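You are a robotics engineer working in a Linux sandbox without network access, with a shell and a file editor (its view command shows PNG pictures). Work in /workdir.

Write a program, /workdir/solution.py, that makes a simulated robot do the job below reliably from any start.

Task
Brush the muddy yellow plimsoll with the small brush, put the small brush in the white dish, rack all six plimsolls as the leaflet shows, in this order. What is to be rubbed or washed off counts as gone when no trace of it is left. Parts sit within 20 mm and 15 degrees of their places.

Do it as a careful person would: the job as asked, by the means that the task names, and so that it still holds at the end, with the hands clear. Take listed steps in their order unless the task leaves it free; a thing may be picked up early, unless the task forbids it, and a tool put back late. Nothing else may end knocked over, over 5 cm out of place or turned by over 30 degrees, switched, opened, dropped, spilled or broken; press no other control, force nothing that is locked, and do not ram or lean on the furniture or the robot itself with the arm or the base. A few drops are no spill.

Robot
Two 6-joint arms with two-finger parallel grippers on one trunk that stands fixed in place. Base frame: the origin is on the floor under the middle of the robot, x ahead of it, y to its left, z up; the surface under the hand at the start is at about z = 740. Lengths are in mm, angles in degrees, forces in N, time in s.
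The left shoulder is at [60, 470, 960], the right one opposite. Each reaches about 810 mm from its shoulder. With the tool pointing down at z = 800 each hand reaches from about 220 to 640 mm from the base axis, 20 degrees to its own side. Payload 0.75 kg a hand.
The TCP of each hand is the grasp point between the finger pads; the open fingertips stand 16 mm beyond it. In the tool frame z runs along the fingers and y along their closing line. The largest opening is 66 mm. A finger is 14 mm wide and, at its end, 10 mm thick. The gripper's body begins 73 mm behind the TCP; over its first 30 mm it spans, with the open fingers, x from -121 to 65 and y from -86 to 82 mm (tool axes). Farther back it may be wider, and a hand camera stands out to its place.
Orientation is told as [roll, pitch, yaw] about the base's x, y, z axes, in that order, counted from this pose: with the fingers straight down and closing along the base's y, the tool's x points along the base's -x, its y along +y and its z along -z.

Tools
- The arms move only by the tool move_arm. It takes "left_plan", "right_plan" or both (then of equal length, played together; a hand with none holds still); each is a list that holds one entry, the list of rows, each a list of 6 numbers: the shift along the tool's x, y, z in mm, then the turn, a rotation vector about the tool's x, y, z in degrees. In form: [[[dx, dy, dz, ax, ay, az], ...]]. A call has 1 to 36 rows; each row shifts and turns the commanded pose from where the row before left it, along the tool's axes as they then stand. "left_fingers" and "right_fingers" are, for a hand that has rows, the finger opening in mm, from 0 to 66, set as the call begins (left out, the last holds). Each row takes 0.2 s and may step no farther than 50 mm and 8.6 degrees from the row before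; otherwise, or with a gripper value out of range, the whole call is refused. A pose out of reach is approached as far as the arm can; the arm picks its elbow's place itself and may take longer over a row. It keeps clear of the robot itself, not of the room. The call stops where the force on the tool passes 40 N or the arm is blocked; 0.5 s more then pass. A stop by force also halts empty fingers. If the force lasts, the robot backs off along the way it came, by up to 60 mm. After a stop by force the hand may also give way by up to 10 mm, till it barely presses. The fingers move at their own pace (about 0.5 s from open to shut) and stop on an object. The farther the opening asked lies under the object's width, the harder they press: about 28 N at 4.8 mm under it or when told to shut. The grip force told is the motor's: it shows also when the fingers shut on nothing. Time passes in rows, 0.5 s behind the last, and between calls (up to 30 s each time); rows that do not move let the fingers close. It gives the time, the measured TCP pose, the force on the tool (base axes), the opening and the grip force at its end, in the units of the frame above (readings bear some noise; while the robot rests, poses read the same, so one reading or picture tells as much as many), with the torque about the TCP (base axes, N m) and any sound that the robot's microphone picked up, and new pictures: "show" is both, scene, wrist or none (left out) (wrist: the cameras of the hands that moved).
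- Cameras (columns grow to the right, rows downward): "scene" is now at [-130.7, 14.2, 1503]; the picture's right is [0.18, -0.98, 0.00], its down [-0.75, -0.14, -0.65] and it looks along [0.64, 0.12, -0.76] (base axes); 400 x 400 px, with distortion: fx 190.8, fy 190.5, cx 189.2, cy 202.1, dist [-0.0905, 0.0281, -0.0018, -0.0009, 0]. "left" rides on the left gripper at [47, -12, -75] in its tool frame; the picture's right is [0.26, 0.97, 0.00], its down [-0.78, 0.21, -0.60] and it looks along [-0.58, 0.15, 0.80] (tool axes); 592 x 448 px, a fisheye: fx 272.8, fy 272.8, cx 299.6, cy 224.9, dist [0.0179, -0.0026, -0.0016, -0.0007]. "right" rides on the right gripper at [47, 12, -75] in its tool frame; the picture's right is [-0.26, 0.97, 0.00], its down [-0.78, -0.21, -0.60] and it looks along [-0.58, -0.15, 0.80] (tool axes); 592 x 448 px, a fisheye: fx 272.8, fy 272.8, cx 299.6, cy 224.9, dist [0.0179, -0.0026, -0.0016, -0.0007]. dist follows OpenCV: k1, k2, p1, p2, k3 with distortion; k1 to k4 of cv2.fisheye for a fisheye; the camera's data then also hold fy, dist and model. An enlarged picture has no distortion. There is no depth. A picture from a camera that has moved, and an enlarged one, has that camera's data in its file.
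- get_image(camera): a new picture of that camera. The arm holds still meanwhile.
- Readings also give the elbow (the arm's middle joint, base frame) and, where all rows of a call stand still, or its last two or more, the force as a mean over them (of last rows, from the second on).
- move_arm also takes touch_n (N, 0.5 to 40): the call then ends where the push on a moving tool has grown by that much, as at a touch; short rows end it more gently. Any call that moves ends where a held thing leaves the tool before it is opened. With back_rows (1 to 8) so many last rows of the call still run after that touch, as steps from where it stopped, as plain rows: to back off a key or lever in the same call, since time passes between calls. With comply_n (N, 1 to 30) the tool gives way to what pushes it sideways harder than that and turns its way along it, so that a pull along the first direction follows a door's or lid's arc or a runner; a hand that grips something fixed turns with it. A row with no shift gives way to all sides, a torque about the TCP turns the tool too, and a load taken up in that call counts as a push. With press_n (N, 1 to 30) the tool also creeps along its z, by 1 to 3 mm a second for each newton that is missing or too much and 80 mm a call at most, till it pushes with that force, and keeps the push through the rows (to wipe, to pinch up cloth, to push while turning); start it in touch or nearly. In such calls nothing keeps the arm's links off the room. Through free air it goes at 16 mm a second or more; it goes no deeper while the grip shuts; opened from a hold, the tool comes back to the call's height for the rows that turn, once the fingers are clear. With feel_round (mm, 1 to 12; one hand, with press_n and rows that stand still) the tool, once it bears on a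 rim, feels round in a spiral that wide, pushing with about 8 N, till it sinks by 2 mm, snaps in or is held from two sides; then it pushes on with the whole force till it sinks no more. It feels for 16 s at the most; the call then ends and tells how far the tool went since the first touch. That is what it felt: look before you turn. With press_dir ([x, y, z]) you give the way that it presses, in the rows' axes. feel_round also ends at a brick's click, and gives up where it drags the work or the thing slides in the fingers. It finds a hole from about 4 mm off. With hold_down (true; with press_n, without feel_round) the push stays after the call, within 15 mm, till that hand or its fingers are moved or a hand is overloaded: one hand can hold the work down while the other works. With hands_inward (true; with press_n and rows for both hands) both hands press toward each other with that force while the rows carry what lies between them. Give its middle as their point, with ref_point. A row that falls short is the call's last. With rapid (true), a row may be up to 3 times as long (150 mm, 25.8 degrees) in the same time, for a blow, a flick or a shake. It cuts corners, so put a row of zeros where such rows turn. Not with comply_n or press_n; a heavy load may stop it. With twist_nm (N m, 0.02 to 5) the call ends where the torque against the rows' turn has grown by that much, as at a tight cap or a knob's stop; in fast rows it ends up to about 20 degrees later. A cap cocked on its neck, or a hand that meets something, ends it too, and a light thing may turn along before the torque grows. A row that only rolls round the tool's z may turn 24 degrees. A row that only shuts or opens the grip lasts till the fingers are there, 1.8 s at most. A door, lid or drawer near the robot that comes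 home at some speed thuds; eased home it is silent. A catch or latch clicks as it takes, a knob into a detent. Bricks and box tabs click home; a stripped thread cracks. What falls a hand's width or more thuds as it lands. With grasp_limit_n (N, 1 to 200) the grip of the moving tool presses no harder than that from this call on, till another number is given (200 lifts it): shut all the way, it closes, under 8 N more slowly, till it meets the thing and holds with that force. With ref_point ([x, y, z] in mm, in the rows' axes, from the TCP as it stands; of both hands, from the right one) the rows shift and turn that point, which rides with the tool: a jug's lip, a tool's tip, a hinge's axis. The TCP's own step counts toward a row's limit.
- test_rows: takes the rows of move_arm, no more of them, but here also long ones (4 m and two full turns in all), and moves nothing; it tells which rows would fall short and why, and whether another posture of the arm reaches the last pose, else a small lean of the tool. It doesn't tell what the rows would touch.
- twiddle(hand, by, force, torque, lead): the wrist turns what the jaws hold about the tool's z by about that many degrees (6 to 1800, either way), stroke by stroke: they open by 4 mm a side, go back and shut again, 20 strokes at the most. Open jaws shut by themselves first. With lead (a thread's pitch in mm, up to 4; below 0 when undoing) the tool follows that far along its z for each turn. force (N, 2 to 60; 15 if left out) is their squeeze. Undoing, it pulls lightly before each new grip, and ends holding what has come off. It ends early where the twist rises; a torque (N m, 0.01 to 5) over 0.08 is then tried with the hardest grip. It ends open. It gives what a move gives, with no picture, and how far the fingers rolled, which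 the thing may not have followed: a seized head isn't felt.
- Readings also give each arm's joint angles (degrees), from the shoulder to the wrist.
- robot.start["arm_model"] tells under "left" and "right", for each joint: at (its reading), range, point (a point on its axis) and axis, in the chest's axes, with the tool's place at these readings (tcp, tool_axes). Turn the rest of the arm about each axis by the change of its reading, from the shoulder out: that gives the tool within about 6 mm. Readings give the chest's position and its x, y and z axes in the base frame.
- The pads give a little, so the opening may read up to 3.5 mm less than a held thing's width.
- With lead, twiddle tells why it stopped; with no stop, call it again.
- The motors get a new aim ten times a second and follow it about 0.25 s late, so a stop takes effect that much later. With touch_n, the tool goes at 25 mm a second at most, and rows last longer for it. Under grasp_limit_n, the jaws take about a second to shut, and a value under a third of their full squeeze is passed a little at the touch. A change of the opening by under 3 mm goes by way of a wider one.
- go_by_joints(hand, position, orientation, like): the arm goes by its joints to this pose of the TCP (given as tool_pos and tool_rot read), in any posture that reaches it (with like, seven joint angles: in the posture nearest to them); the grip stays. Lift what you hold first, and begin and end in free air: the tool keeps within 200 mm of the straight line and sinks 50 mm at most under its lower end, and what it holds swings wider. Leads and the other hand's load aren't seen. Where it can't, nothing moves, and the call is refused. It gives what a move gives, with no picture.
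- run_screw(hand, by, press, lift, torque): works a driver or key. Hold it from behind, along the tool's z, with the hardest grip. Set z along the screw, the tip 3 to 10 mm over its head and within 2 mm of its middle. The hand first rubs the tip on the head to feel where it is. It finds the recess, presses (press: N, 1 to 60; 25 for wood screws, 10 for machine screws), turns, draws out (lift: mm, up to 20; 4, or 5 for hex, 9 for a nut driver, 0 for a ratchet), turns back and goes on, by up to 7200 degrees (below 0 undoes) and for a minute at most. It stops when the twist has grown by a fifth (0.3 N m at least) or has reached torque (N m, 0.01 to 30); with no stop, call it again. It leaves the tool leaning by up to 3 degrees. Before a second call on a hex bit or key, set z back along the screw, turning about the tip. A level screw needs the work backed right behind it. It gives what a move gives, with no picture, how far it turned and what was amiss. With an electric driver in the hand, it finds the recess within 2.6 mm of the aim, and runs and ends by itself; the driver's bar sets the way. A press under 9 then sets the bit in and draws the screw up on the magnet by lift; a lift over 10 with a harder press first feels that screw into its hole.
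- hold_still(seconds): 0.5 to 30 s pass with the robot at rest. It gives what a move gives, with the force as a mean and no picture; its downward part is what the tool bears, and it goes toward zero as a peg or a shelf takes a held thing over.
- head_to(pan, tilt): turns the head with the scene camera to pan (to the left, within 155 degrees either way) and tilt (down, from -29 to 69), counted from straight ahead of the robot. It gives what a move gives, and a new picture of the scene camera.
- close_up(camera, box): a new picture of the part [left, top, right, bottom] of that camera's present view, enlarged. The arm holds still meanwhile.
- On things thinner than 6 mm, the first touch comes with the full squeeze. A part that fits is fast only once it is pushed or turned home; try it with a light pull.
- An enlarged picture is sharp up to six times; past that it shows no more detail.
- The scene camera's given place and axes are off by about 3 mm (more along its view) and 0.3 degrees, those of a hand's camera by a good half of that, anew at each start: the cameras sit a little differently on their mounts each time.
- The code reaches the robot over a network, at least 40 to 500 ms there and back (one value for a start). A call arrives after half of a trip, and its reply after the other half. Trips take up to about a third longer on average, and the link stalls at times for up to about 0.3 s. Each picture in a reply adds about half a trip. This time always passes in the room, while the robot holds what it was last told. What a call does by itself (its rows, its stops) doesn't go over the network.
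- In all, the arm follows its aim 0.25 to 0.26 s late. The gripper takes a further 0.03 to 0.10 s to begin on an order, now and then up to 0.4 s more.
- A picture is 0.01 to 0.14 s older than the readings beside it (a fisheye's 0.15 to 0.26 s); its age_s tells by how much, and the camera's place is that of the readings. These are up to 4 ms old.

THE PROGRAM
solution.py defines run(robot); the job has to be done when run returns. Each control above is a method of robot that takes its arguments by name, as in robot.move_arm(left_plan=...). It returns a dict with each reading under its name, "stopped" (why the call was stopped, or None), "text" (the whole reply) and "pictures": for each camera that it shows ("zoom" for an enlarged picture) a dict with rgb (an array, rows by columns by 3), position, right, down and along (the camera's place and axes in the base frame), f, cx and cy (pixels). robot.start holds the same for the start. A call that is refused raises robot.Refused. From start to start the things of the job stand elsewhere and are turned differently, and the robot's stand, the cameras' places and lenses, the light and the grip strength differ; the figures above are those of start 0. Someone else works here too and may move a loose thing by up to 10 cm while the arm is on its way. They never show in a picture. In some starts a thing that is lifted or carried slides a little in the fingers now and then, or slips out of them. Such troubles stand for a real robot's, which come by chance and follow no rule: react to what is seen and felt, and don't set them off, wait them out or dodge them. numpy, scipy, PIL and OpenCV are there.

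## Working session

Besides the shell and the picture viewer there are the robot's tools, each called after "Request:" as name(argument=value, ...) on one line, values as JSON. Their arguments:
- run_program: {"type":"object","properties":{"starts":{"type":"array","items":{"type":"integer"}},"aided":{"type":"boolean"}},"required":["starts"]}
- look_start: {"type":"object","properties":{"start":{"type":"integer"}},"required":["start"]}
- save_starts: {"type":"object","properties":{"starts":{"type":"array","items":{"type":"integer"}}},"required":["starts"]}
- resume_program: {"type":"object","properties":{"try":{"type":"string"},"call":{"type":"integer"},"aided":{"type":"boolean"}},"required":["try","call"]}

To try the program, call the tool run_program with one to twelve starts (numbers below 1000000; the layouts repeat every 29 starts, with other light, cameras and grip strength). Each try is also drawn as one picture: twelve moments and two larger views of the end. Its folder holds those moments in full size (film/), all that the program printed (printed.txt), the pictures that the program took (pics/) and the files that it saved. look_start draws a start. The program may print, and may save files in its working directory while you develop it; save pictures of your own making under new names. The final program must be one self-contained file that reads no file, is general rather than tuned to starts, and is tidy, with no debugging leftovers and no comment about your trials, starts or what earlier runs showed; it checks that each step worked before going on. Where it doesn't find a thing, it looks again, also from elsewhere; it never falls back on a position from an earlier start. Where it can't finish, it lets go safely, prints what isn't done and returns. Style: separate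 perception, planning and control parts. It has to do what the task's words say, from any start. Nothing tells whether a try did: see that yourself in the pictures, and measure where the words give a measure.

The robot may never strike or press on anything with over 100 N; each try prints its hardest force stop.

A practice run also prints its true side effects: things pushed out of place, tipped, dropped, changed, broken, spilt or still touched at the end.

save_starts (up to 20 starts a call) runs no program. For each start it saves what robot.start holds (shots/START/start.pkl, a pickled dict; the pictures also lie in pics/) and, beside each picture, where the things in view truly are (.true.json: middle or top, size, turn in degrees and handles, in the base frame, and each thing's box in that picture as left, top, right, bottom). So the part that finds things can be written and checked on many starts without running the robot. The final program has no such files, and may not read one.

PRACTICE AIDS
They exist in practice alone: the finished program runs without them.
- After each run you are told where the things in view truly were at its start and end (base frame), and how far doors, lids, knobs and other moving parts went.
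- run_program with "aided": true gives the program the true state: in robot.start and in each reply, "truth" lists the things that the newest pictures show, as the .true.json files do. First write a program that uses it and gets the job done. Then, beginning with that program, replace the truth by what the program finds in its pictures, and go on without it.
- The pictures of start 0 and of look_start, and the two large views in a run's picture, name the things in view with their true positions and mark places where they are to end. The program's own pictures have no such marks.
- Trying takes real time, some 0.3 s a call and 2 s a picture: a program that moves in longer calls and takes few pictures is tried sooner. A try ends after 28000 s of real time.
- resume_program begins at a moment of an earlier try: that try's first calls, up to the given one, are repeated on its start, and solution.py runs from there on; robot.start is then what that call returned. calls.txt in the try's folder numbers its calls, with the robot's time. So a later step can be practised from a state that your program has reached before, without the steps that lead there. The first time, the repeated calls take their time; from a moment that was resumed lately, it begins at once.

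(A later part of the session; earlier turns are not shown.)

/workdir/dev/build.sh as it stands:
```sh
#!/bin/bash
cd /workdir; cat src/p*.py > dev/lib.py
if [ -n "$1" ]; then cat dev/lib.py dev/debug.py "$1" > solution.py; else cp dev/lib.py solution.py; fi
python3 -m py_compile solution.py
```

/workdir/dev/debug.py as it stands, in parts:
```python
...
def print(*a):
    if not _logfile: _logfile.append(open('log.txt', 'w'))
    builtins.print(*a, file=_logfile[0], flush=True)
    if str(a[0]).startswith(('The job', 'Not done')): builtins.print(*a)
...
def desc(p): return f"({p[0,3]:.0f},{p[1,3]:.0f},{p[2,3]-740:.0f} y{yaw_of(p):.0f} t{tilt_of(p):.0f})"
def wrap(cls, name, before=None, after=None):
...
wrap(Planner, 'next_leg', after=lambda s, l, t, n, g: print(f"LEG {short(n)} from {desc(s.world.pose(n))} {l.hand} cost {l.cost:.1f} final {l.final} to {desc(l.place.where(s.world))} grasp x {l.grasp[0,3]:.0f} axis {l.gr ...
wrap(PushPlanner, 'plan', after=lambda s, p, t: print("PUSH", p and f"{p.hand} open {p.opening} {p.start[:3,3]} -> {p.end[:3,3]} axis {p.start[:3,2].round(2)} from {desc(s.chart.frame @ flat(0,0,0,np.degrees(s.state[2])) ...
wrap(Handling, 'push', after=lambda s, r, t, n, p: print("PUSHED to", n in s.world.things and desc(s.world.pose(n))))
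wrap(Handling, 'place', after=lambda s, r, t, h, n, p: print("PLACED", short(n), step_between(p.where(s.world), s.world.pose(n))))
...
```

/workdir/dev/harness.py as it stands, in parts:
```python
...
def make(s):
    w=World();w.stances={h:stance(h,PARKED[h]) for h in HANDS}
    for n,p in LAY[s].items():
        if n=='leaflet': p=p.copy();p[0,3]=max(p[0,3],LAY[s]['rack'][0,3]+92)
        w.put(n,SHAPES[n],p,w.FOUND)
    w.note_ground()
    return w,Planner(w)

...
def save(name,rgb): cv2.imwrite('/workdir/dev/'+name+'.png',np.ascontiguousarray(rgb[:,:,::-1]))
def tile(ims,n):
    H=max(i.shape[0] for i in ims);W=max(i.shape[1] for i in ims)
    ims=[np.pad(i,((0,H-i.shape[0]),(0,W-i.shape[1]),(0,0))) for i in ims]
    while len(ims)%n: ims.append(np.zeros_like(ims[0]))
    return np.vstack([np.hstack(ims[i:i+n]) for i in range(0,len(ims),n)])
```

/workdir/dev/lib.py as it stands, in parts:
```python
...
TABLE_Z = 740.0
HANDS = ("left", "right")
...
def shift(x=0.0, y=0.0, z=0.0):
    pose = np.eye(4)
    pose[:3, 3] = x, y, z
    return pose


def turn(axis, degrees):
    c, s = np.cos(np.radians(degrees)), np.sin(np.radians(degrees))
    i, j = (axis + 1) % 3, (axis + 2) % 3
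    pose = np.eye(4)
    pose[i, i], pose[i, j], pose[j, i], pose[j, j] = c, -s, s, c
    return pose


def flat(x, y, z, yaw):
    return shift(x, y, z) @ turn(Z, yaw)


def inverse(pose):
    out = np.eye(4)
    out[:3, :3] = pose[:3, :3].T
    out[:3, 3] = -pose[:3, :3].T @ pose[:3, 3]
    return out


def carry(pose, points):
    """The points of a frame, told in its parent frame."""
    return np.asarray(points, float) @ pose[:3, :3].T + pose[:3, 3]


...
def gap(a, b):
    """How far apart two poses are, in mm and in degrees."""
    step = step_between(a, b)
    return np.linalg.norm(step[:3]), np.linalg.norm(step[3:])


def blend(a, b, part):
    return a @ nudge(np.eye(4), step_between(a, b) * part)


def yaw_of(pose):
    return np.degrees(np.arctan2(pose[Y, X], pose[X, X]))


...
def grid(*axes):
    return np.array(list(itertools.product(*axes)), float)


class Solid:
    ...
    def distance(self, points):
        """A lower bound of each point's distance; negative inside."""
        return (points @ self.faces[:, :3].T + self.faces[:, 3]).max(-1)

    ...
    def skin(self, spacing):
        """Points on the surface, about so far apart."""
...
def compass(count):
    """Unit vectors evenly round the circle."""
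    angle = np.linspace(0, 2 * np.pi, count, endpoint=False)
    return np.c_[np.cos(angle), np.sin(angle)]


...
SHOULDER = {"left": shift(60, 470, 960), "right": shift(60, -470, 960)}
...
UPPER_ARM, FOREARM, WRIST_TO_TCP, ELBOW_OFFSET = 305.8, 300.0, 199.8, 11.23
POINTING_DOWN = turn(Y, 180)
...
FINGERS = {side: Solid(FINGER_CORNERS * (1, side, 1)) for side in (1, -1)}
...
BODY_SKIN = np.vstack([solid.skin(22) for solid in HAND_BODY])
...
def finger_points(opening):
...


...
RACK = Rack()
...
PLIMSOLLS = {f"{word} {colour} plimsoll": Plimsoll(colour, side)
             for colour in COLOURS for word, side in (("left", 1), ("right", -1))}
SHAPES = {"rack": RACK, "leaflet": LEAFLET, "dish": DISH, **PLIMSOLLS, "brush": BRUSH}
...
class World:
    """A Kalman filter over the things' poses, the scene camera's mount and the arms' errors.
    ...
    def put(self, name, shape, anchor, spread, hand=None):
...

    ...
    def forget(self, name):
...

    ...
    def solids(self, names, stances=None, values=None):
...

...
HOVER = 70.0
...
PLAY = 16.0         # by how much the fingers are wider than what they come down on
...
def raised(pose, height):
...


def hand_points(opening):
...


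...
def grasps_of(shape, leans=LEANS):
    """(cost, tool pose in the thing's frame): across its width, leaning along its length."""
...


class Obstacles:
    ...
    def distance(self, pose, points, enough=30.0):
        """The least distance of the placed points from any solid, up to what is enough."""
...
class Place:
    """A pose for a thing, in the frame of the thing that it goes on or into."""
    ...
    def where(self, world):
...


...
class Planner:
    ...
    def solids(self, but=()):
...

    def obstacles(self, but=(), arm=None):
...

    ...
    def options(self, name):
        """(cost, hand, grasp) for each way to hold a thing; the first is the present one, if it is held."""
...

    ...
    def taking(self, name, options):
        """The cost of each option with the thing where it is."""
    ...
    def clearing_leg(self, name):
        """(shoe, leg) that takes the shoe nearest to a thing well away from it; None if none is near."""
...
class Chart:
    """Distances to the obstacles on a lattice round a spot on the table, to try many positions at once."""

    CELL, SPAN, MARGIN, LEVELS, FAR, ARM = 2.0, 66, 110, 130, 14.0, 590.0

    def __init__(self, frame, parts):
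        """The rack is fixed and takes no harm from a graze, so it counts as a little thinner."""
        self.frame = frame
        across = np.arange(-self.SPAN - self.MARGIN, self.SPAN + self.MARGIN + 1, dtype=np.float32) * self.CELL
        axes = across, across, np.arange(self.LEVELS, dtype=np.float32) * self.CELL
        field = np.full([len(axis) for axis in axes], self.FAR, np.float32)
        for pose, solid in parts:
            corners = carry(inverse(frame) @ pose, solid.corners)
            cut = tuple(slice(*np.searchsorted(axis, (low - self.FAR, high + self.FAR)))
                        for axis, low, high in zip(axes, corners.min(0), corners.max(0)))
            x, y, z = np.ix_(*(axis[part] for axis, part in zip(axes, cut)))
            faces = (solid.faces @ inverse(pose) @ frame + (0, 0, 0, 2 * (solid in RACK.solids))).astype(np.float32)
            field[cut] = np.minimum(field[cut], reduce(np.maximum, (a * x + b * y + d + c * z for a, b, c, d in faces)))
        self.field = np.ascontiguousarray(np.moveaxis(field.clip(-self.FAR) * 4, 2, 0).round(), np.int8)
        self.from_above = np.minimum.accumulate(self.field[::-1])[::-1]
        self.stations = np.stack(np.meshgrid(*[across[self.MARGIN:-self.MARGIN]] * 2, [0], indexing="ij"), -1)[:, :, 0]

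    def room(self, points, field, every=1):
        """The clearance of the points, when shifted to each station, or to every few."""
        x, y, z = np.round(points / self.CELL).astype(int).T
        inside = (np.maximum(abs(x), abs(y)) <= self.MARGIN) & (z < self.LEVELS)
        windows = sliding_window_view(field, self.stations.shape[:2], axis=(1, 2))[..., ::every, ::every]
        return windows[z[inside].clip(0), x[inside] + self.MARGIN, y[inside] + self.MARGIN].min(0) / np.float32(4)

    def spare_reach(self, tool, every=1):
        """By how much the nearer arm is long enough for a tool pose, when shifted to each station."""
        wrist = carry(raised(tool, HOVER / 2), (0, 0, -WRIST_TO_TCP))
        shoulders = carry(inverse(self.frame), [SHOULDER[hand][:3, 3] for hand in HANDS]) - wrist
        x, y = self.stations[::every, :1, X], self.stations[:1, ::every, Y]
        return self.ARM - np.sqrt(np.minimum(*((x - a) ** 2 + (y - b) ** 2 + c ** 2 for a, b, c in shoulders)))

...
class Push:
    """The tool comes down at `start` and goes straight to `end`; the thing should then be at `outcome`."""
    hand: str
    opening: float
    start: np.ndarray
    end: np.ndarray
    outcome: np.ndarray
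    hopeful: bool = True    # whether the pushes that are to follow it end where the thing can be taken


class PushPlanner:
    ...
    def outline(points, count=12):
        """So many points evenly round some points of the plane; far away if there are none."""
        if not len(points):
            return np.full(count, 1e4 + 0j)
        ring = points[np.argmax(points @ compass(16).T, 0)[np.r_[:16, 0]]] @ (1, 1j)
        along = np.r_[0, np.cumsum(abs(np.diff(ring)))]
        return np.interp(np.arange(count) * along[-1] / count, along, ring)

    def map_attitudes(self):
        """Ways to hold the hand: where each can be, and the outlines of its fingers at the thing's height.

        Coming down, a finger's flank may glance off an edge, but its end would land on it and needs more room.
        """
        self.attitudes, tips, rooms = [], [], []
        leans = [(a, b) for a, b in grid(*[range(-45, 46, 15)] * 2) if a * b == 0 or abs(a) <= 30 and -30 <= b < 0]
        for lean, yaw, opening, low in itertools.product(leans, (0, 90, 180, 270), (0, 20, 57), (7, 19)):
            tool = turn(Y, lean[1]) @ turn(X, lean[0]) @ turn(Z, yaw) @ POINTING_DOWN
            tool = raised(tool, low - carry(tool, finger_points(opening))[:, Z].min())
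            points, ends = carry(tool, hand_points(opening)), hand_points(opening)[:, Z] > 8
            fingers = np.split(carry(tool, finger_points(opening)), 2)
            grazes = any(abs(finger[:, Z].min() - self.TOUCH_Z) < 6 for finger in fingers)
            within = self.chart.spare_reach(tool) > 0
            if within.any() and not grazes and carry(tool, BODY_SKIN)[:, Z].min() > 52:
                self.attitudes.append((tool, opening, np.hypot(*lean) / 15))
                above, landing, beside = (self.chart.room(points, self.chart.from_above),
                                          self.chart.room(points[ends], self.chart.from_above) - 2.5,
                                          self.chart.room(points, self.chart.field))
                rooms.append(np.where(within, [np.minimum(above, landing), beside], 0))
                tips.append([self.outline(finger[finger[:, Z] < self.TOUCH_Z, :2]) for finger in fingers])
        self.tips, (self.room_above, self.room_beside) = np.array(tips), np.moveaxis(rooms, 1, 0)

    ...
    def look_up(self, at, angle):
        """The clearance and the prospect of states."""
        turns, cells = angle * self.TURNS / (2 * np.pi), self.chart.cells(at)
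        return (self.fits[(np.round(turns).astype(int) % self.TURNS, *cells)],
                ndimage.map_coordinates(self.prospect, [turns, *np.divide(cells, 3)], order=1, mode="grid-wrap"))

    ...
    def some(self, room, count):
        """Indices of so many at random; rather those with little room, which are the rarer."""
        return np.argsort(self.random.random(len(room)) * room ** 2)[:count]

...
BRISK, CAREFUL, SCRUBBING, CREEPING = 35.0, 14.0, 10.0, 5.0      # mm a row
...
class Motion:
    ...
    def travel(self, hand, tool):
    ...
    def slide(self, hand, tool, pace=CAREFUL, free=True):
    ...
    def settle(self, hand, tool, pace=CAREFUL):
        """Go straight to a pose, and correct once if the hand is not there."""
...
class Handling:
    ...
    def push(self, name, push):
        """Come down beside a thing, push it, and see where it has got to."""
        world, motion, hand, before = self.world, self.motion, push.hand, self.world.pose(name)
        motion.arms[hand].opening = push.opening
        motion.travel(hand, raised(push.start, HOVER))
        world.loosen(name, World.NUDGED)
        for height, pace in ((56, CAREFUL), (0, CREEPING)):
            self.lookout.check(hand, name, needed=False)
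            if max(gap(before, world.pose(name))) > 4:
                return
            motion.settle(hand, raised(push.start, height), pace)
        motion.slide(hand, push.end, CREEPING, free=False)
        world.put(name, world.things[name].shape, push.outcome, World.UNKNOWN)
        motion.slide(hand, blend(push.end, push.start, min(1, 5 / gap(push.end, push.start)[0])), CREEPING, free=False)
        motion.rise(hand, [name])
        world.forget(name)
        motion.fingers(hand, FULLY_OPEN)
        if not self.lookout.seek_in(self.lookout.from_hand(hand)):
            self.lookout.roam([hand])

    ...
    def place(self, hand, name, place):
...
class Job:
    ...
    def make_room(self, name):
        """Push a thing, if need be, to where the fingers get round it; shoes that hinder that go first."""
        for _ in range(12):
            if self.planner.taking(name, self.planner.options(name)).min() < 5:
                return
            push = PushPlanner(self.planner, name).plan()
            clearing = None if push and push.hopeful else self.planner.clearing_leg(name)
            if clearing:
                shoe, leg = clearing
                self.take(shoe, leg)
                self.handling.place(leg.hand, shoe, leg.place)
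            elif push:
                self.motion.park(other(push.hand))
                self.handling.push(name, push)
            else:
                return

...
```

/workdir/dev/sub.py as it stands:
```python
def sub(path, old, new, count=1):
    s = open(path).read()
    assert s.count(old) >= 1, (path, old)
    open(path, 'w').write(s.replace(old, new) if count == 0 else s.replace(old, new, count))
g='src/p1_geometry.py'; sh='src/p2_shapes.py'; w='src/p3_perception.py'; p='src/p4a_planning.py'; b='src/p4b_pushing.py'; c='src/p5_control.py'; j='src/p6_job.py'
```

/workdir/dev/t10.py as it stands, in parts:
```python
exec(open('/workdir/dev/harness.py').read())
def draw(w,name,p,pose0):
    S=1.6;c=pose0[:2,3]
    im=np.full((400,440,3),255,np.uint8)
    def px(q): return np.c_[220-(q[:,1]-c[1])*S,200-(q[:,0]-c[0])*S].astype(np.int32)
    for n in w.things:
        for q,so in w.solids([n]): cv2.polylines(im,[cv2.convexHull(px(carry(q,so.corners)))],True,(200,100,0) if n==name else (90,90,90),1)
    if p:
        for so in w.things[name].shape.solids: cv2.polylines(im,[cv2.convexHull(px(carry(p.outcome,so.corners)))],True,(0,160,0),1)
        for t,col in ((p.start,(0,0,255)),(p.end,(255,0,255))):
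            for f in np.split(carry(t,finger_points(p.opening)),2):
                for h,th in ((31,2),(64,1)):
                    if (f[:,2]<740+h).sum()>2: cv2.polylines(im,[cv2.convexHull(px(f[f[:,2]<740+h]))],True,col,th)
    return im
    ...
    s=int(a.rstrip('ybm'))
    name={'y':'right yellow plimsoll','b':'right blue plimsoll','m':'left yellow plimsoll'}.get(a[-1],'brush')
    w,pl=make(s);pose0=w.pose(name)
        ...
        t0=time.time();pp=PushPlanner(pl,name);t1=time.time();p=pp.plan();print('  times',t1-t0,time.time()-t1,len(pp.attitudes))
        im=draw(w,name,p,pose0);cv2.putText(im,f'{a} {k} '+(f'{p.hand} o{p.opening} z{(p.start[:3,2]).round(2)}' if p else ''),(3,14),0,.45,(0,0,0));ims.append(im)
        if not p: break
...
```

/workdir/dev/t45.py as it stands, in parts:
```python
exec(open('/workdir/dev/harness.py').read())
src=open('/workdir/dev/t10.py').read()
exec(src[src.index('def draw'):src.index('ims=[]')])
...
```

View /workdir/dev/m.png

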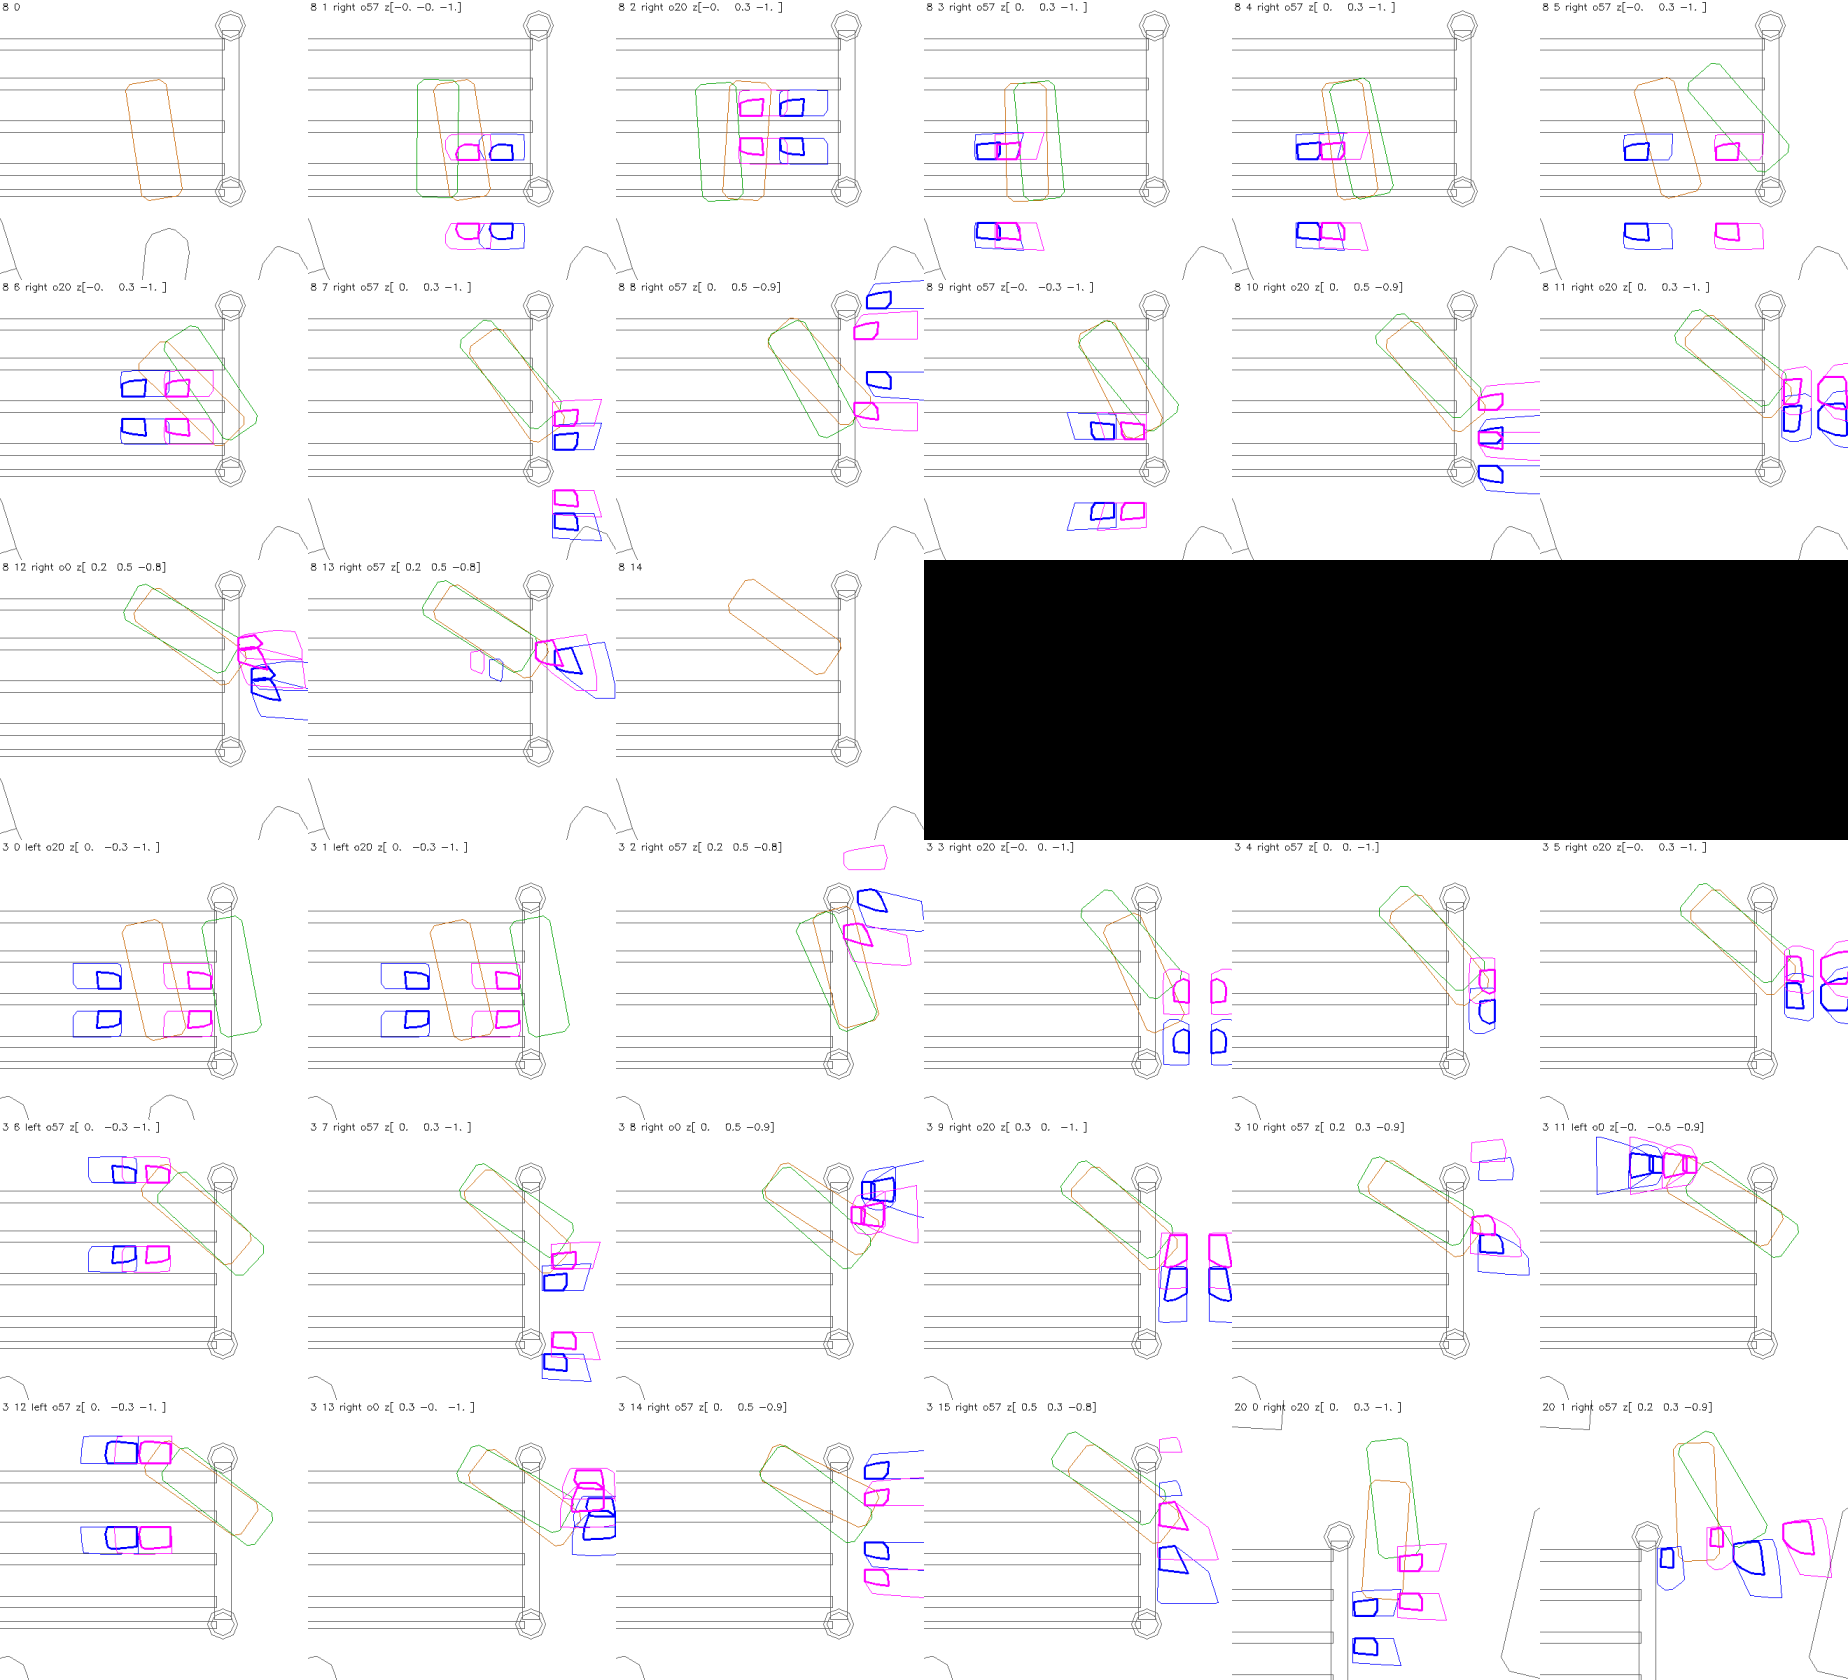

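```bash
cd /workdir; cat > src/p4b_pushing.py <<'E'

# =============================================================================
# Planning: pushing a thing to where the fingers have room to take it
# =============================================================================

class Chart:
    """Distances to the obstacles on a lattice round a spot on the table, to try many positions at once."""

    CELL, SPAN, MARGIN, LEVELS, FAR, ARM = 2.0, 78, 110, 130, 14.0, 590.0

    def __init__(self, frame, parts):
        """The rack is fixed and takes no harm from a graze, so it counts as a little thinner."""
        self.frame = frame
        across = np.arange(-self.SPAN - self.MARGIN, self.SPAN + self.MARGIN + 1, dtype=np.float32) * self.CELL
        axes = across, across, np.arange(self.LEVELS, dtype=np.float32) * self.CELL
        field = np.full([len(axis) for axis in axes], self.FAR, np.float32)
        for pose, solid in parts:
            corners = carry(inverse(frame) @ pose, solid.corners)
            cut = tuple(slice(*np.searchsorted(axis, (low - self.FAR, high + self.FAR)))
                        for axis, low, high in zip(axes, corners.min(0), corners.max(0)))
            x, y, z = np.ix_(*(axis[part] for axis, part in zip(axes, cut)))
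            faces = (solid.faces @ inverse(pose) @ frame + (0, 0, 0, 2 * (solid in RACK.solids))).astype(np.float32)
            field[cut] = np.minimum(field[cut], reduce(np.maximum, (a * x + b * y + d + c * z for a, b, c, d in faces)))
        self.field = np.ascontiguousarray(np.moveaxis(field.clip(-self.FAR) * 4, 2, 0).round(), np.int8)
        self.from_above = np.minimum.accumulate(self.field[::-1])[::-1]
        self.stations = np.stack(np.meshgrid(*[across[self.MARGIN:-self.MARGIN]] * 2, [0], indexing="ij"), -1)[:, :, 0]

    def room(self, points, field, every=1):
        """The clearance of the points, when shifted to each station, or to every few."""
        x, y, z = np.round(points / self.CELL).astype(int).T
        inside = (np.maximum(abs(x), abs(y)) <= self.MARGIN) & (z < self.LEVELS)
        windows = sliding_window_view(field, self.stations.shape[:2], axis=(1, 2))[..., ::every, ::every]
        return windows[z[inside].clip(0), x[inside] + self.MARGIN, y[inside] + self.MARGIN].min(0) / np.float32(4)

    def spare_reach(self, tool, every=1):
        """By how much the nearer arm is long enough for a tool pose, when shifted to each station."""
        wrist = carry(raised(tool, HOVER / 2), (0, 0, -WRIST_TO_TCP))
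        shoulders = carry(inverse(self.frame), [SHOULDER[hand][:3, 3] for hand in HANDS]) - wrist
        x, y = self.stations[::every, :1, X], self.stations[:1, ::every, Y]
        return self.ARM - np.sqrt(np.minimum(*((x - a) ** 2 + (y - b) ** 2 + c ** 2 for a, b, c in shoulders)))

    def cells(self, at):
        return tuple(np.clip(np.round(part / self.CELL).astype(int) + self.SPAN, 0, 2 * self.SPAN)
                     for part in (at.real, at.imag))


class Slider:
    """How a flat-lying thing gives way to fingers. Points of the plane are complex, angles in radians."""

    FRICTION, SPAN = 0.15, 240

    def __init__(self, shape):
        sides, bounds = compass(24) @ (1, 1j), (shape.skin[:, :2] @ compass(24).T).max(0)
        heights = grid(*[range(-self.SPAN, self.SPAN + 1)] * 2) @ compass(24).T - bounds
        self.distances, self.normals = heights.max(1), sides[heights.argmax(1)]
        self.gyration = 0.75 * bounds.max()

    def cells(self, points):
        x, y = (np.clip(part + self.SPAN + 0.5, 0, 2 * self.SPAN).astype(int) for part in (points.real, points.imag))
        return x * (2 * self.SPAN + 1) + y

    def apart(self, points, angle):
        """How far from the thing, which is turned by an angle, the nearest of each row of points is."""
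        return self.distances[self.cells(points / np.exp(1j * angle))].min(-1)

    def yielded(self, outline, way, at, angle):
        """The thing's position and angle once it is out of the way of a finger that has gone some way."""
        spin = np.exp(1j * angle)
        points = (outline - at[..., None]) / spin[..., None]
        point = np.take_along_axis(points, self.distances[self.cells(points)].argmin(-1)[..., None], -1)[..., 0]
        lever, inward, way = 1j * point, -self.normals[self.cells(point)], way / spin
        force = (way - lever * (way * lever.conj()).real / (self.gyration ** 2 + abs(lever) ** 2)) / inward
        force = inward * (1 + 1j * np.clip(force.imag / np.maximum(force.real, 1e-3), -self.FRICTION, self.FRICTION))
        turning = (force * lever.conj()).real / self.gyration ** 2
        depth = np.maximum(-self.distances[self.cells(point)], 0)
        amount = depth / np.maximum(((force + lever * turning) / inward).real, 0.4)
        return at + force * amount * spin, angle + turning * amount


@dataclass
class Push:
    """The tool comes down at `start` and goes straight to `end`; the thing should then be at `outcome`."""
    hand: str
    opening: float
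    start: Place
    end: Place
    outcome: Place
    prospect: float     # what it will still cost, after that, to take the thing


class PushPlanner:
    """Maps what it costs to push a thing clear from each pose near its own, and chooses pushes by that map."""

    TURNS, STEP, COARSE, TIP_Z, TOUCH_Z = 36, 3.0, 3, 15.0, 30.0
    WAYS = np.array([1, 1j, -1, -1j])
    STRIDES = (2, 3, 4, 6, 8, 11)       # the lengths of the map's pushes, in its cells
    ERRORS = np.array([0, 3j, -3j])     # of the fingers' place, to either side of their way
    LOST = 250.0

    def __init__(self, planner, name):
        world = planner.world
        self.planner, self.name, self.shape = planner, name, world.things[name].shape
        self.random, self.slider = np.random.default_rng(len(planner.setbacks)), Slider(self.shape)
        frame = flat(*world.pose(name)[:2, 3], TABLE_Z, yaw_of(world.pose("rack")))
        self.chart, self.origin = Chart(frame, planner.solids([name])), inverse(world.pose("rack")) @ frame
        self.cell = self.COARSE * self.chart.CELL
        self.map_attitudes()
        self.map_prospects(world.ground)

    def state(self):
        """The thing's position and angle in the chart."""
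        world = self.planner.world
        pose = inverse(world.pose("rack") @ self.origin) @ world.pose(self.name)
        return pose[:2, 3] @ (1, 1j), np.radians(yaw_of(pose))

    def holds_good(self):
        return self.planner.world.things[self.name].shape is self.shape and abs(self.state()[0]) < 80

    @staticmethod
    def outline(points, count=12):
        """So many points evenly round some points of the plane; far away if there are none."""
        if not len(points):
            return np.full(count, 1e4 + 0j)
        ring = points[np.argmax(points @ compass(16).T, 0)[np.r_[:16, 0]]] @ (1, 1j)
        along = np.r_[0, np.cumsum(abs(np.diff(ring)))]
        return np.interp(np.arange(count) * along[-1] / count, along, ring)

    def map_attitudes(self):
        """Ways to hold the hand: where each can be, and the outlines of its fingers at the thing's height.

        Coming down, a finger's flank may glance off an edge, but its end would land on it and needs more room.
        """
        self.attitudes, tips, rooms = [], [], []
        leans = [(a, b) for a, b in grid(*[range(-45, 46, 15)] * 2) if a * b == 0 or abs(a) <= 30 and -30 <= b < 0]
        for lean, yaw, opening in itertools.product(leans, (0, 90, 180, 270), (0, 20, 57)):
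            tool = turn(Y, lean[1]) @ turn(X, lean[0]) @ turn(Z, yaw) @ POINTING_DOWN
            tool = raised(tool, self.TIP_Z - carry(tool, finger_points(opening))[:, Z].min())
            points, ends = carry(tool, hand_points(opening)), hand_points(opening)[:, Z] > 8
            fingers = np.split(carry(tool, finger_points(opening)), 2)
            grazes = any(abs(finger[:, Z].min() - self.TOUCH_Z) < 6 for finger in fingers)
            within = self.chart.spare_reach(tool) > 0
            within[[0, -1]] = within[:, [0, -1]] = False
            if within.any() and not grazes and carry(tool, BODY_SKIN)[:, Z].min() > 52:
                self.attitudes.append((tool, opening))
                above, landing, beside = (self.chart.room(points, self.chart.from_above),
                                          self.chart.room(points[ends], self.chart.from_above) - 2.5,
                                          self.chart.room(points, self.chart.field))
                rooms.append(np.where(within, [np.minimum(above, landing), beside], 0))
                tips.append([self.outline(finger[finger[:, Z] < self.TOUCH_Z, :2]) for finger in fingers])
        self.tips, (self.room_above, self.room_beside) = np.array(tips), np.moveaxis(rooms, 1, 0)

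    def cost(self, room, length):
        """Of a push so long, in which the hand has so much room."""
        return np.where(room > 2, 8 + length / 12 + np.maximum(8 - room, 0) ** 2 / 3, self.LOST)

    def closing_in(self, attitude, start, ways, angle):
        """Of hands placed about the thing, those that are just clear of it, each with the ways that lead to it."""
        tips = self.tips[attitude].reshape(len(start), -1) + start[:, None]
        clear = self.slider.apart(tips, angle)
        near = np.flatnonzero((clear > 3.5) & (clear < 3.5 + self.cell))
        k, way = np.nonzero(self.slider.apart(tips[near, None] + 8 * ways[:, None], angle) < clear[near, None] - 3)
        return attitude[near[k]], start[near[k]], way

    def advanced(self, attitude, hand, way, at, angle):
        """The thing's position and angle once the hand has gone one more step."""
        for finger in (0, 1):
            at, angle = self.slider.yielded(self.tips[attitude, finger] + hand[..., None], way, at, angle)
        return at, angle

    def shifted(self, maps, margin, fill):
        """Windows on maps: entry [..., i, j] is a map as seen i - margin and j - margin cells further on."""
        padded = np.pad(maps, [(0, 0)] * (maps.ndim - 2) + [(margin, margin)] * 2, constant_values=fill)
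        return sliding_window_view(padded, maps.shape[-2:], axis=(-2, -1))

    def map_runs(self):
        """For each stride, way and attitude: the cost of a push that begins in each cell."""
        runs = np.zeros((len(self.STRIDES), 4, *self.room_above[:, ::self.COARSE, ::self.COARSE].shape), np.uint8)
        for k, way in enumerate(self.WAYS):
            room = self.room_above
            for far in range(1, self.STRIDES[-1] * self.COARSE + 1):
                room = np.minimum(room, np.roll(self.room_beside, -far * int(way.real + way.imag), 1 + k % 2))
                if far / self.COARSE in self.STRIDES:
                    best = ndimage.maximum_filter1d(room, self.COARSE, 2 - k % 2)[:, ::self.COARSE, ::self.COARSE]
                    runs[self.STRIDES.index(far / self.COARSE), k] = self.cost(best, far * self.chart.CELL)
        return runs

    def moves(self, angle, runs, margin):
        """The steps (turns and cells) that pushes give the thing at an angle, and their cost in each cell."""
        spots = grid(*[np.arange(-margin, margin + 1) * self.cell] * 2) @ (1, 1j)
        spots = spots[self.slider.apart(spots[:, None], angle) < 56]
        attitude, start = np.repeat(np.arange(len(self.tips)), len(spots)), np.tile(spots, len(self.tips))
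        attitude, start, way = self.closing_in(attitude, start, self.WAYS, angle)
        at, turned, pushes = 0 * start, np.full(len(start), angle), []
        for far in np.arange(1, self.STRIDES[-1] * self.cell / self.STEP + 1) * self.STEP:
            at, turned = self.advanced(attitude, start + far * self.WAYS[way], self.WAYS[way], at, turned)
            if far / self.cell in self.STRIDES:
                pushes.append(np.c_[(turned - angle) * self.TURNS / (2 * np.pi), at.real / self.cell,
                                    at.imag / self.cell, 0 * way + self.STRIDES.index(far / self.cell), way, attitude,
                                    start.real / self.cell + margin, start.imag / self.cell + margin])
        pushes = np.vstack(pushes).round().astype(int)
        pushes = pushes[pushes[:, :3].any(1)]
        pushes = pushes[np.lexsort(pushes[:, :3].T)]
        groups = np.split(pushes, np.flatnonzero(np.diff(pushes[:, :3], axis=0).any(1)) + 1)
        return (np.array([group[0, :3] for group in groups]),
                np.array([runs[tuple(group[:, 3:].T)].min(0) for group in groups]))

    def map_taking(self):
        """For each turn and cell: the cost of taking the thing there."""
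        chart, points, costs = self.chart, hand_points(self.shape.width + PLAY), []
        grasps = grasps_of(self.shape, (0, -25, 25))
        for yaw in np.arange(self.TURNS) * 360 / self.TURNS:
            least = self.LOST
            for cost, grasp in grasps:
                tool = turn(Z, yaw) @ grasp
                room = chart.room(carry(tool, points), chart.from_above, self.COARSE)
                spare = chart.spare_reach(tool, self.COARSE)
                effort = 2 * (cost + chart.FAR - room) + np.maximum(30 - spare, 0) / 3
                least = np.minimum(least, np.where((spare > 0) & (room > 6), effort, self.LOST))
            costs.append(least)
        return np.array(costs, np.float32)

    def map_prospects(self, ground, margin=19):
        """Value iteration over the thing's poses; the blur stands for the chance in each push's outcome."""
        chart, angles = self.chart, np.arange(self.TURNS) * 2 * np.pi / self.TURNS
        on_table = ground.distance(carry(chart.frame, chart.stations)) < 15
        self.fits = np.array([np.where(on_table, chart.room(carry(turn(Z, yaw), self.shape.skin), chart.field), -9)
                              for yaw in np.degrees(angles)])
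        blocked = self.fits[:, ::self.COARSE, ::self.COARSE] < -1
        runs, in_the_way = self.shifted(self.map_runs(), margin, self.LOST), self.shifted(blocked, margin, True)
        moves = []
        for k, angle in enumerate(angles):
            steps, costs = self.moves(angle, runs, margin)
            *_, end = way = [tuple((((k, margin, margin) + (steps * part).round().astype(int)) % (self.TURNS, 99, 99)).T)
                             for part in (0.33, 0.67, 1)]
            moves.append((end, np.where(np.any([in_the_way[cells] for cells in way], 0), np.uint8(self.LOST), costs)))
        prospect = taking = self.map_taking()
        for _ in range(14):
            prospect = np.where(blocked, ndimage.minimum_filter(np.where(blocked, self.LOST, prospect), 3) + 15, prospect)
            self.prospect = ndimage.gaussian_filter(prospect.clip(0, self.LOST), 0.6, mode=("wrap", "nearest", "nearest"))
            ahead = self.shifted(self.prospect, margin, self.LOST)
            prospect = np.minimum(taking, [(ahead[end] + costs).min(0) for end, costs in moves])

    def look_up(self, at, angle):
        """The thing's clearance and its prospect at some poses."""
        turns, middle = angle * self.TURNS / (2 * np.pi), self.chart.SPAN / self.COARSE
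        return (self.fits[(np.round(turns).astype(int) % self.TURNS, *self.chart.cells(at))],
                ndimage.map_coordinates(self.prospect, [turns, at.real / self.cell + middle, at.imag / self.cell + middle],
                                        order=1, mode="grid-wrap"))

    def some(self, room, count):
        """Indices of so many at random; rather those with little room, which are the rarer."""
        return np.argsort(self.random.random(len(room)) * room ** 2)[:count]

    def sample(self, origin, angle, count=12000):
        """Pushes that the hand has room to begin: attitude, start and way."""
        stations, ways = self.chart.stations @ (1, 1j, 0), compass(16) @ (1, 1j)
        attitude, x, y = np.nonzero((self.room_above > 2) & (self.slider.apart(stations[..., None] - origin, angle) < 56))
        keep = self.some(self.room_above[attitude, x, y], 15 * count)
        attitude, start, way = self.closing_in(attitude[keep], stations[x[keep], y[keep]] - origin, ways, angle)
        start, way = start + origin, ways[way]
        room = np.minimum(self.room_above[(attitude, *self.chart.cells(start))],
                          self.room_beside[(attitude, *self.chart.cells(start + 12 * way))])
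        keep = np.flatnonzero(room > 2)
        keep = keep[self.some(room[keep], count)]
        return attitude[keep], start[keep], way[keep]

    def outcomes(self, origin, turned):
        """Rows of: cost, prospect, attitude, the hand's start and end, the thing's position and angle.

        Each push is also tried with the fingers a little off, and its prospect is the mean of those tries.
        """
        attitude, start, way = self.sample(origin, turned)
        at, angle = (np.full((len(start), len(self.ERRORS)), value) for value in (origin, turned))
        fits, prospect = self.look_up(at, angle)
        room, least, rows = self.room_above[(attitude, *self.chart.cells(start))], min(fits.min(initial=2) - 1, 0.5), []
        for length in self.STEP * np.arange(1, 29):
            hand = start + way * length
            at, angle = self.advanced(attitude[:, None], hand[:, None] + way[:, None] * self.ERRORS, way[:, None], at, angle)
            room = np.minimum(room, self.room_beside[(attitude, *self.chart.cells(hand))])
            fits, ahead = self.look_up(at, angle)
            prospect = np.where(fits > least, ahead, prospect)
            moved = abs(at[:, 0] - origin) + abs(angle[:, 0] - turned) * self.slider.gyration
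            alive = (room > 2) & (fits[:, 0] > least)
            rows.append(np.c_[self.cost(room, length), prospect.mean(1), attitude, start, hand, at[:, 0], angle[:, 0]][
                alive & (moved > 6)])
            attitude, start, way, at, angle, room, prospect = (
                values[alive] for values in (attitude, start, way, at, angle, room, prospect))
        return np.vstack(rows)

    def plan(self):
        """The most promising push that an arm can make; None if no push leads anywhere."""
        world, rows = self.planner.world, self.outcomes(*self.state())
        for _, prospect, attitude, start, end, at, angle in rows[np.argsort(rows[:, :2].real.sum(1))][:6000]:
            tool, opening = self.attitudes[int(attitude.real)]
            places = [Place("rack", self.origin @ shift(point.real, point.imag) @ pose)
                      for point, pose in ((start, tool), (end, tool), (at, turn(Z, np.degrees(angle.real))))]
            strain, hand = min((sum(self.planner.strain(hand, place.where(world)) for place in places[:2]), hand)
                               for hand in HANDS)
            if np.isfinite(strain) and prospect.real < self.LOST - 20:
                return Push(hand, opening, *places, prospect.real)
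        return None
E
python3 - <<'E'
exec(open('dev/sub.py').read())
sub(j,'''        for _ in range(12):
            if self.planner.taking(name, self.planner.options(name)).min() < 5:
                return
            push = PushPlanner(self.planner, name).plan()
            clearing = None if push and push.hopeful else self.planner.clearing_leg(name)
            if clearing:
                shoe, leg = clearing
''','''        pusher = None
        for _ in range(20):
            if self.planner.taking(name, self.planner.options(name)).min() < 5:
                return
            pusher = pusher if pusher and pusher.holds_good() else PushPlanner(self.planner, name)
            push = pusher.plan()
            clearing = None if push and push.prospect < 50 else self.planner.clearing_leg(name)
            if clearing:
                pusher, (shoe, leg) = None, clearing
''')
sub(c,'''        motion.travel(hand, raised(push.start, HOVER))
''','''        motion.travel(hand, raised(push.start.where(world), HOVER))
''')
sub(c,'''            motion.settle(hand, raised(push.start, height), pace)
        motion.slide(hand, push.end, CREEPING, free=False)
        world.put(name, world.things[name].shape, push.outcome, World.UNKNOWN)
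        motion.slide(hand, blend(push.end, push.start, min(1, 5 / gap(push.end, push.start)[0])), CREEPING, free=False)
''','''            motion.settle(hand, raised(push.start.where(world), height), pace)
        start, end = push.start.where(world), push.end.where(world)
        motion.slide(hand, end, CREEPING, free=False)
        world.put(name, world.things[name].shape, push.outcome.where(world), World.UNKNOWN)
        motion.slide(hand, blend(end, start, min(1, 5 / gap(end, start)[0])), CREEPING, free=False)
''')
s=open('dev/debug.py').read()
a=s.index("wrap(PushPlanner, 'plan'");e=s.index("wrap(Handling, 'push'")
s=s[:a]+'''def _pl(s, p, t):
    w = s.planner.world
    print("PUSH", p and f"{p.hand} open {p.opening} {p.start.where(w)[:3,3]} -> {p.end.where(w)[:3,3]} axis {p.start.where(w)[:3,2].round(2)} from {desc(w.pose(s.name))} expect {desc(p.outcome.where(w))} prospect {p.prospect:.0f} [{t:.0f}s]")
wrap(PushPlanner, 'plan', after=_pl)
'''+s[e:]
open('dev/debug.py','w').write(s)
E
cat > dev/t36.py <<'E'
# closed loop with noise
exec(open('/workdir/dev/harness.py').read())
import types
src=open('/workdir/dev/t10.py').read()
exec(src[src.index('def draw'):src.index('ims=[]')])
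def execute(pp,p,rng,sd):
    w=pp.planner.world;fr=w.pose('rack')@pp.origin; back=inverse(fr); s,e=back@p.start,back@p.end
    k=[i for i,(t,o) in enumerate(pp.attitudes) if o==p.opening and abs(t[2,3]-s[2,3])<.1 and abs(t[:3,:3]-s[:3,:3]).max()<1e-3][0]
    a=s[0,3]+1j*s[1,3];bb=e[0,3]+1j*e[1,3];err=(rng.normal(size=2)@(1,1j))*sd
    way=np.array([(bb-a)/abs(bb-a)]);at,an=(np.array([x]) for x in pp.state())
    sl=Slider(pp.shape);sl.FRICTION=rng.uniform(0,.35);sl.gyration*=rng.uniform(.85,1.1);least=min(pp.look_up(at,an)[0][0],0)
    FEET=[(carry(back@w.pose('rack'),np.c_[compass(16)*13.5+(x,y),np.zeros(16)])[:,:2]@(1,1j)) for x in (-74,74) for y in (-255.3,255.3)]
    for h in np.linspace(a,bb,int(abs(bb-a)))+err:
        at0,an0=at,an
        for f in (0,1): at,an=sl.yielded(pp.tips[k,f][None]+h,way,at,an)
        if pp.look_up(at,an)[0][0]<least+3:
            for it in range(12):
                for ob in FEET+[pp.tips[k,0]+h,pp.tips[k,1]+h]: at,an=sl.yielded(ob[None],(at-ob.mean())/abs(at-ob.mean()),at,an)
            if pp.look_up(at,an)[0][0]<least-3: at,an=at0,an0;print('    jam');break
    return fr@flat(at[0].real,at[0].imag,0,np.degrees(an[0]))
ims=[];rng=np.random.default_rng(int(sys.argv[2]))
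for a in sys.argv[3:]:
    s=int(a.rstrip('ybm'))
    name={'y':'right yellow plimsoll','b':'right blue plimsoll','m':'left yellow plimsoll'}.get(a[-1],'brush')
    w,pl=make(s);pose0=w.pose(name);pp=None
    if 'n' in sys.argv[1]: [w.forget(n) for n in PLIMSOLLS if n!=name]
    for k in range(20):
        c=pl.taking(name,pl.options(name)).min()
        if c<5: break
        t0=time.time();pp=pp if pp and pp.holds_good() else PushPlanner(pl,name);t1=time.time();P=pp.plan()
        p=P and types.SimpleNamespace(hand=P.hand,opening=P.opening,start=P.start.where(w),end=P.end.where(w),outcome=P.outcome.where(w))
        print(f'  {a} {k} prospect {pp.look_up(*[np.array([x]) for x in pp.state()])[1][0]:.0f} -> {P and round(P.prospect)} times {t1-t0:.0f} {time.time()-t1:.0f}',end=' ',flush=True)
        cl=None if P and P.prospect<50 else pl.clearing_leg(name)
        if cl: pp=None;print('    clear',cl[0],cl[1].hand,cl[1].place.where(w)[:2,3]);w.put(cl[0],SHAPES[cl[0]],cl[1].place.where(w),w.FOUND);continue
        im=draw(w,name,p,pose0);cv2.putText(im,f'{a} {k} '+(f'{p.hand} o{p.opening} z{(p.start[:3,2]).round(2)}' if p else ''),(3,14),0,.45,(0,0,0));ims.append(cv2.resize(im,None,fx=.55,fy=.55,interpolation=cv2.INTER_AREA))
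        if not p: break
        ob=pl.obstacles([name]);Q=np.vstack([FINGERS[sd].skin(3)+(0,sd*p.opening/2,0) for sd in (1,-1)]+[BODY_SKIN])
        print(f"room down {min(ob.distance(raised(p.start,h),Q) for h in range(0,70,2)):.1f} along {min(ob.distance(blend(p.start,p.end,h),Q) for h in np.linspace(0,1,20)):.1f}",flush=True)
        w.put(name,SHAPES[name],execute(pp,p,rng,2.0),w.FOUND)
    print(a,'pushes',k,'taking',round(c,1),flush=True)
    save(sys.argv[1],tile(ims,7))
E
./dev/build.sh; export OMP_NUM_THREADS=1; (timeout 570 python3 dev/t36.py m 0 8 > /tmp/a.txt 2>&1 &  timeout 570 python3 dev/t36.py m2 0 3 > /tmp/b.txt 2>&1; wait); cat /tmp/a.txt /tmp/b.txt
```

```text
  8 0 prospect 250 -> None times 47 0     clear left blue plimsoll right [ 400. -364.]
  8 1 prospect 146 -> 144 times 41 1 room down 6.5 along 1.7
  8 2 prospect 143 -> 126 times 0 0 room down 1.1 along 1.1
  8 3 prospect 122 -> 71 times 0 1 room down 1.1 along 0.3
  8 4 prospect 67 -> 62 times 0 2 room down 4.5 along 2.9
  8 5 prospect 72 -> 68 times 0 3 room down 4.7 along 2.9
  8 6 prospect 74 -> 74 times 0 3 room down 2.7 along 2.7
  8 7 prospect 71 -> 48 times 0 2 room down 1.4 along 1.4
8 pushes 8 taking 2.4
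  3 0 prospect 250 -> None times 47 0     clear left blue plimsoll right [ 325. -193.]
  3 1 prospect 250 -> None times 36 0 3 pushes 1 taking inf
```

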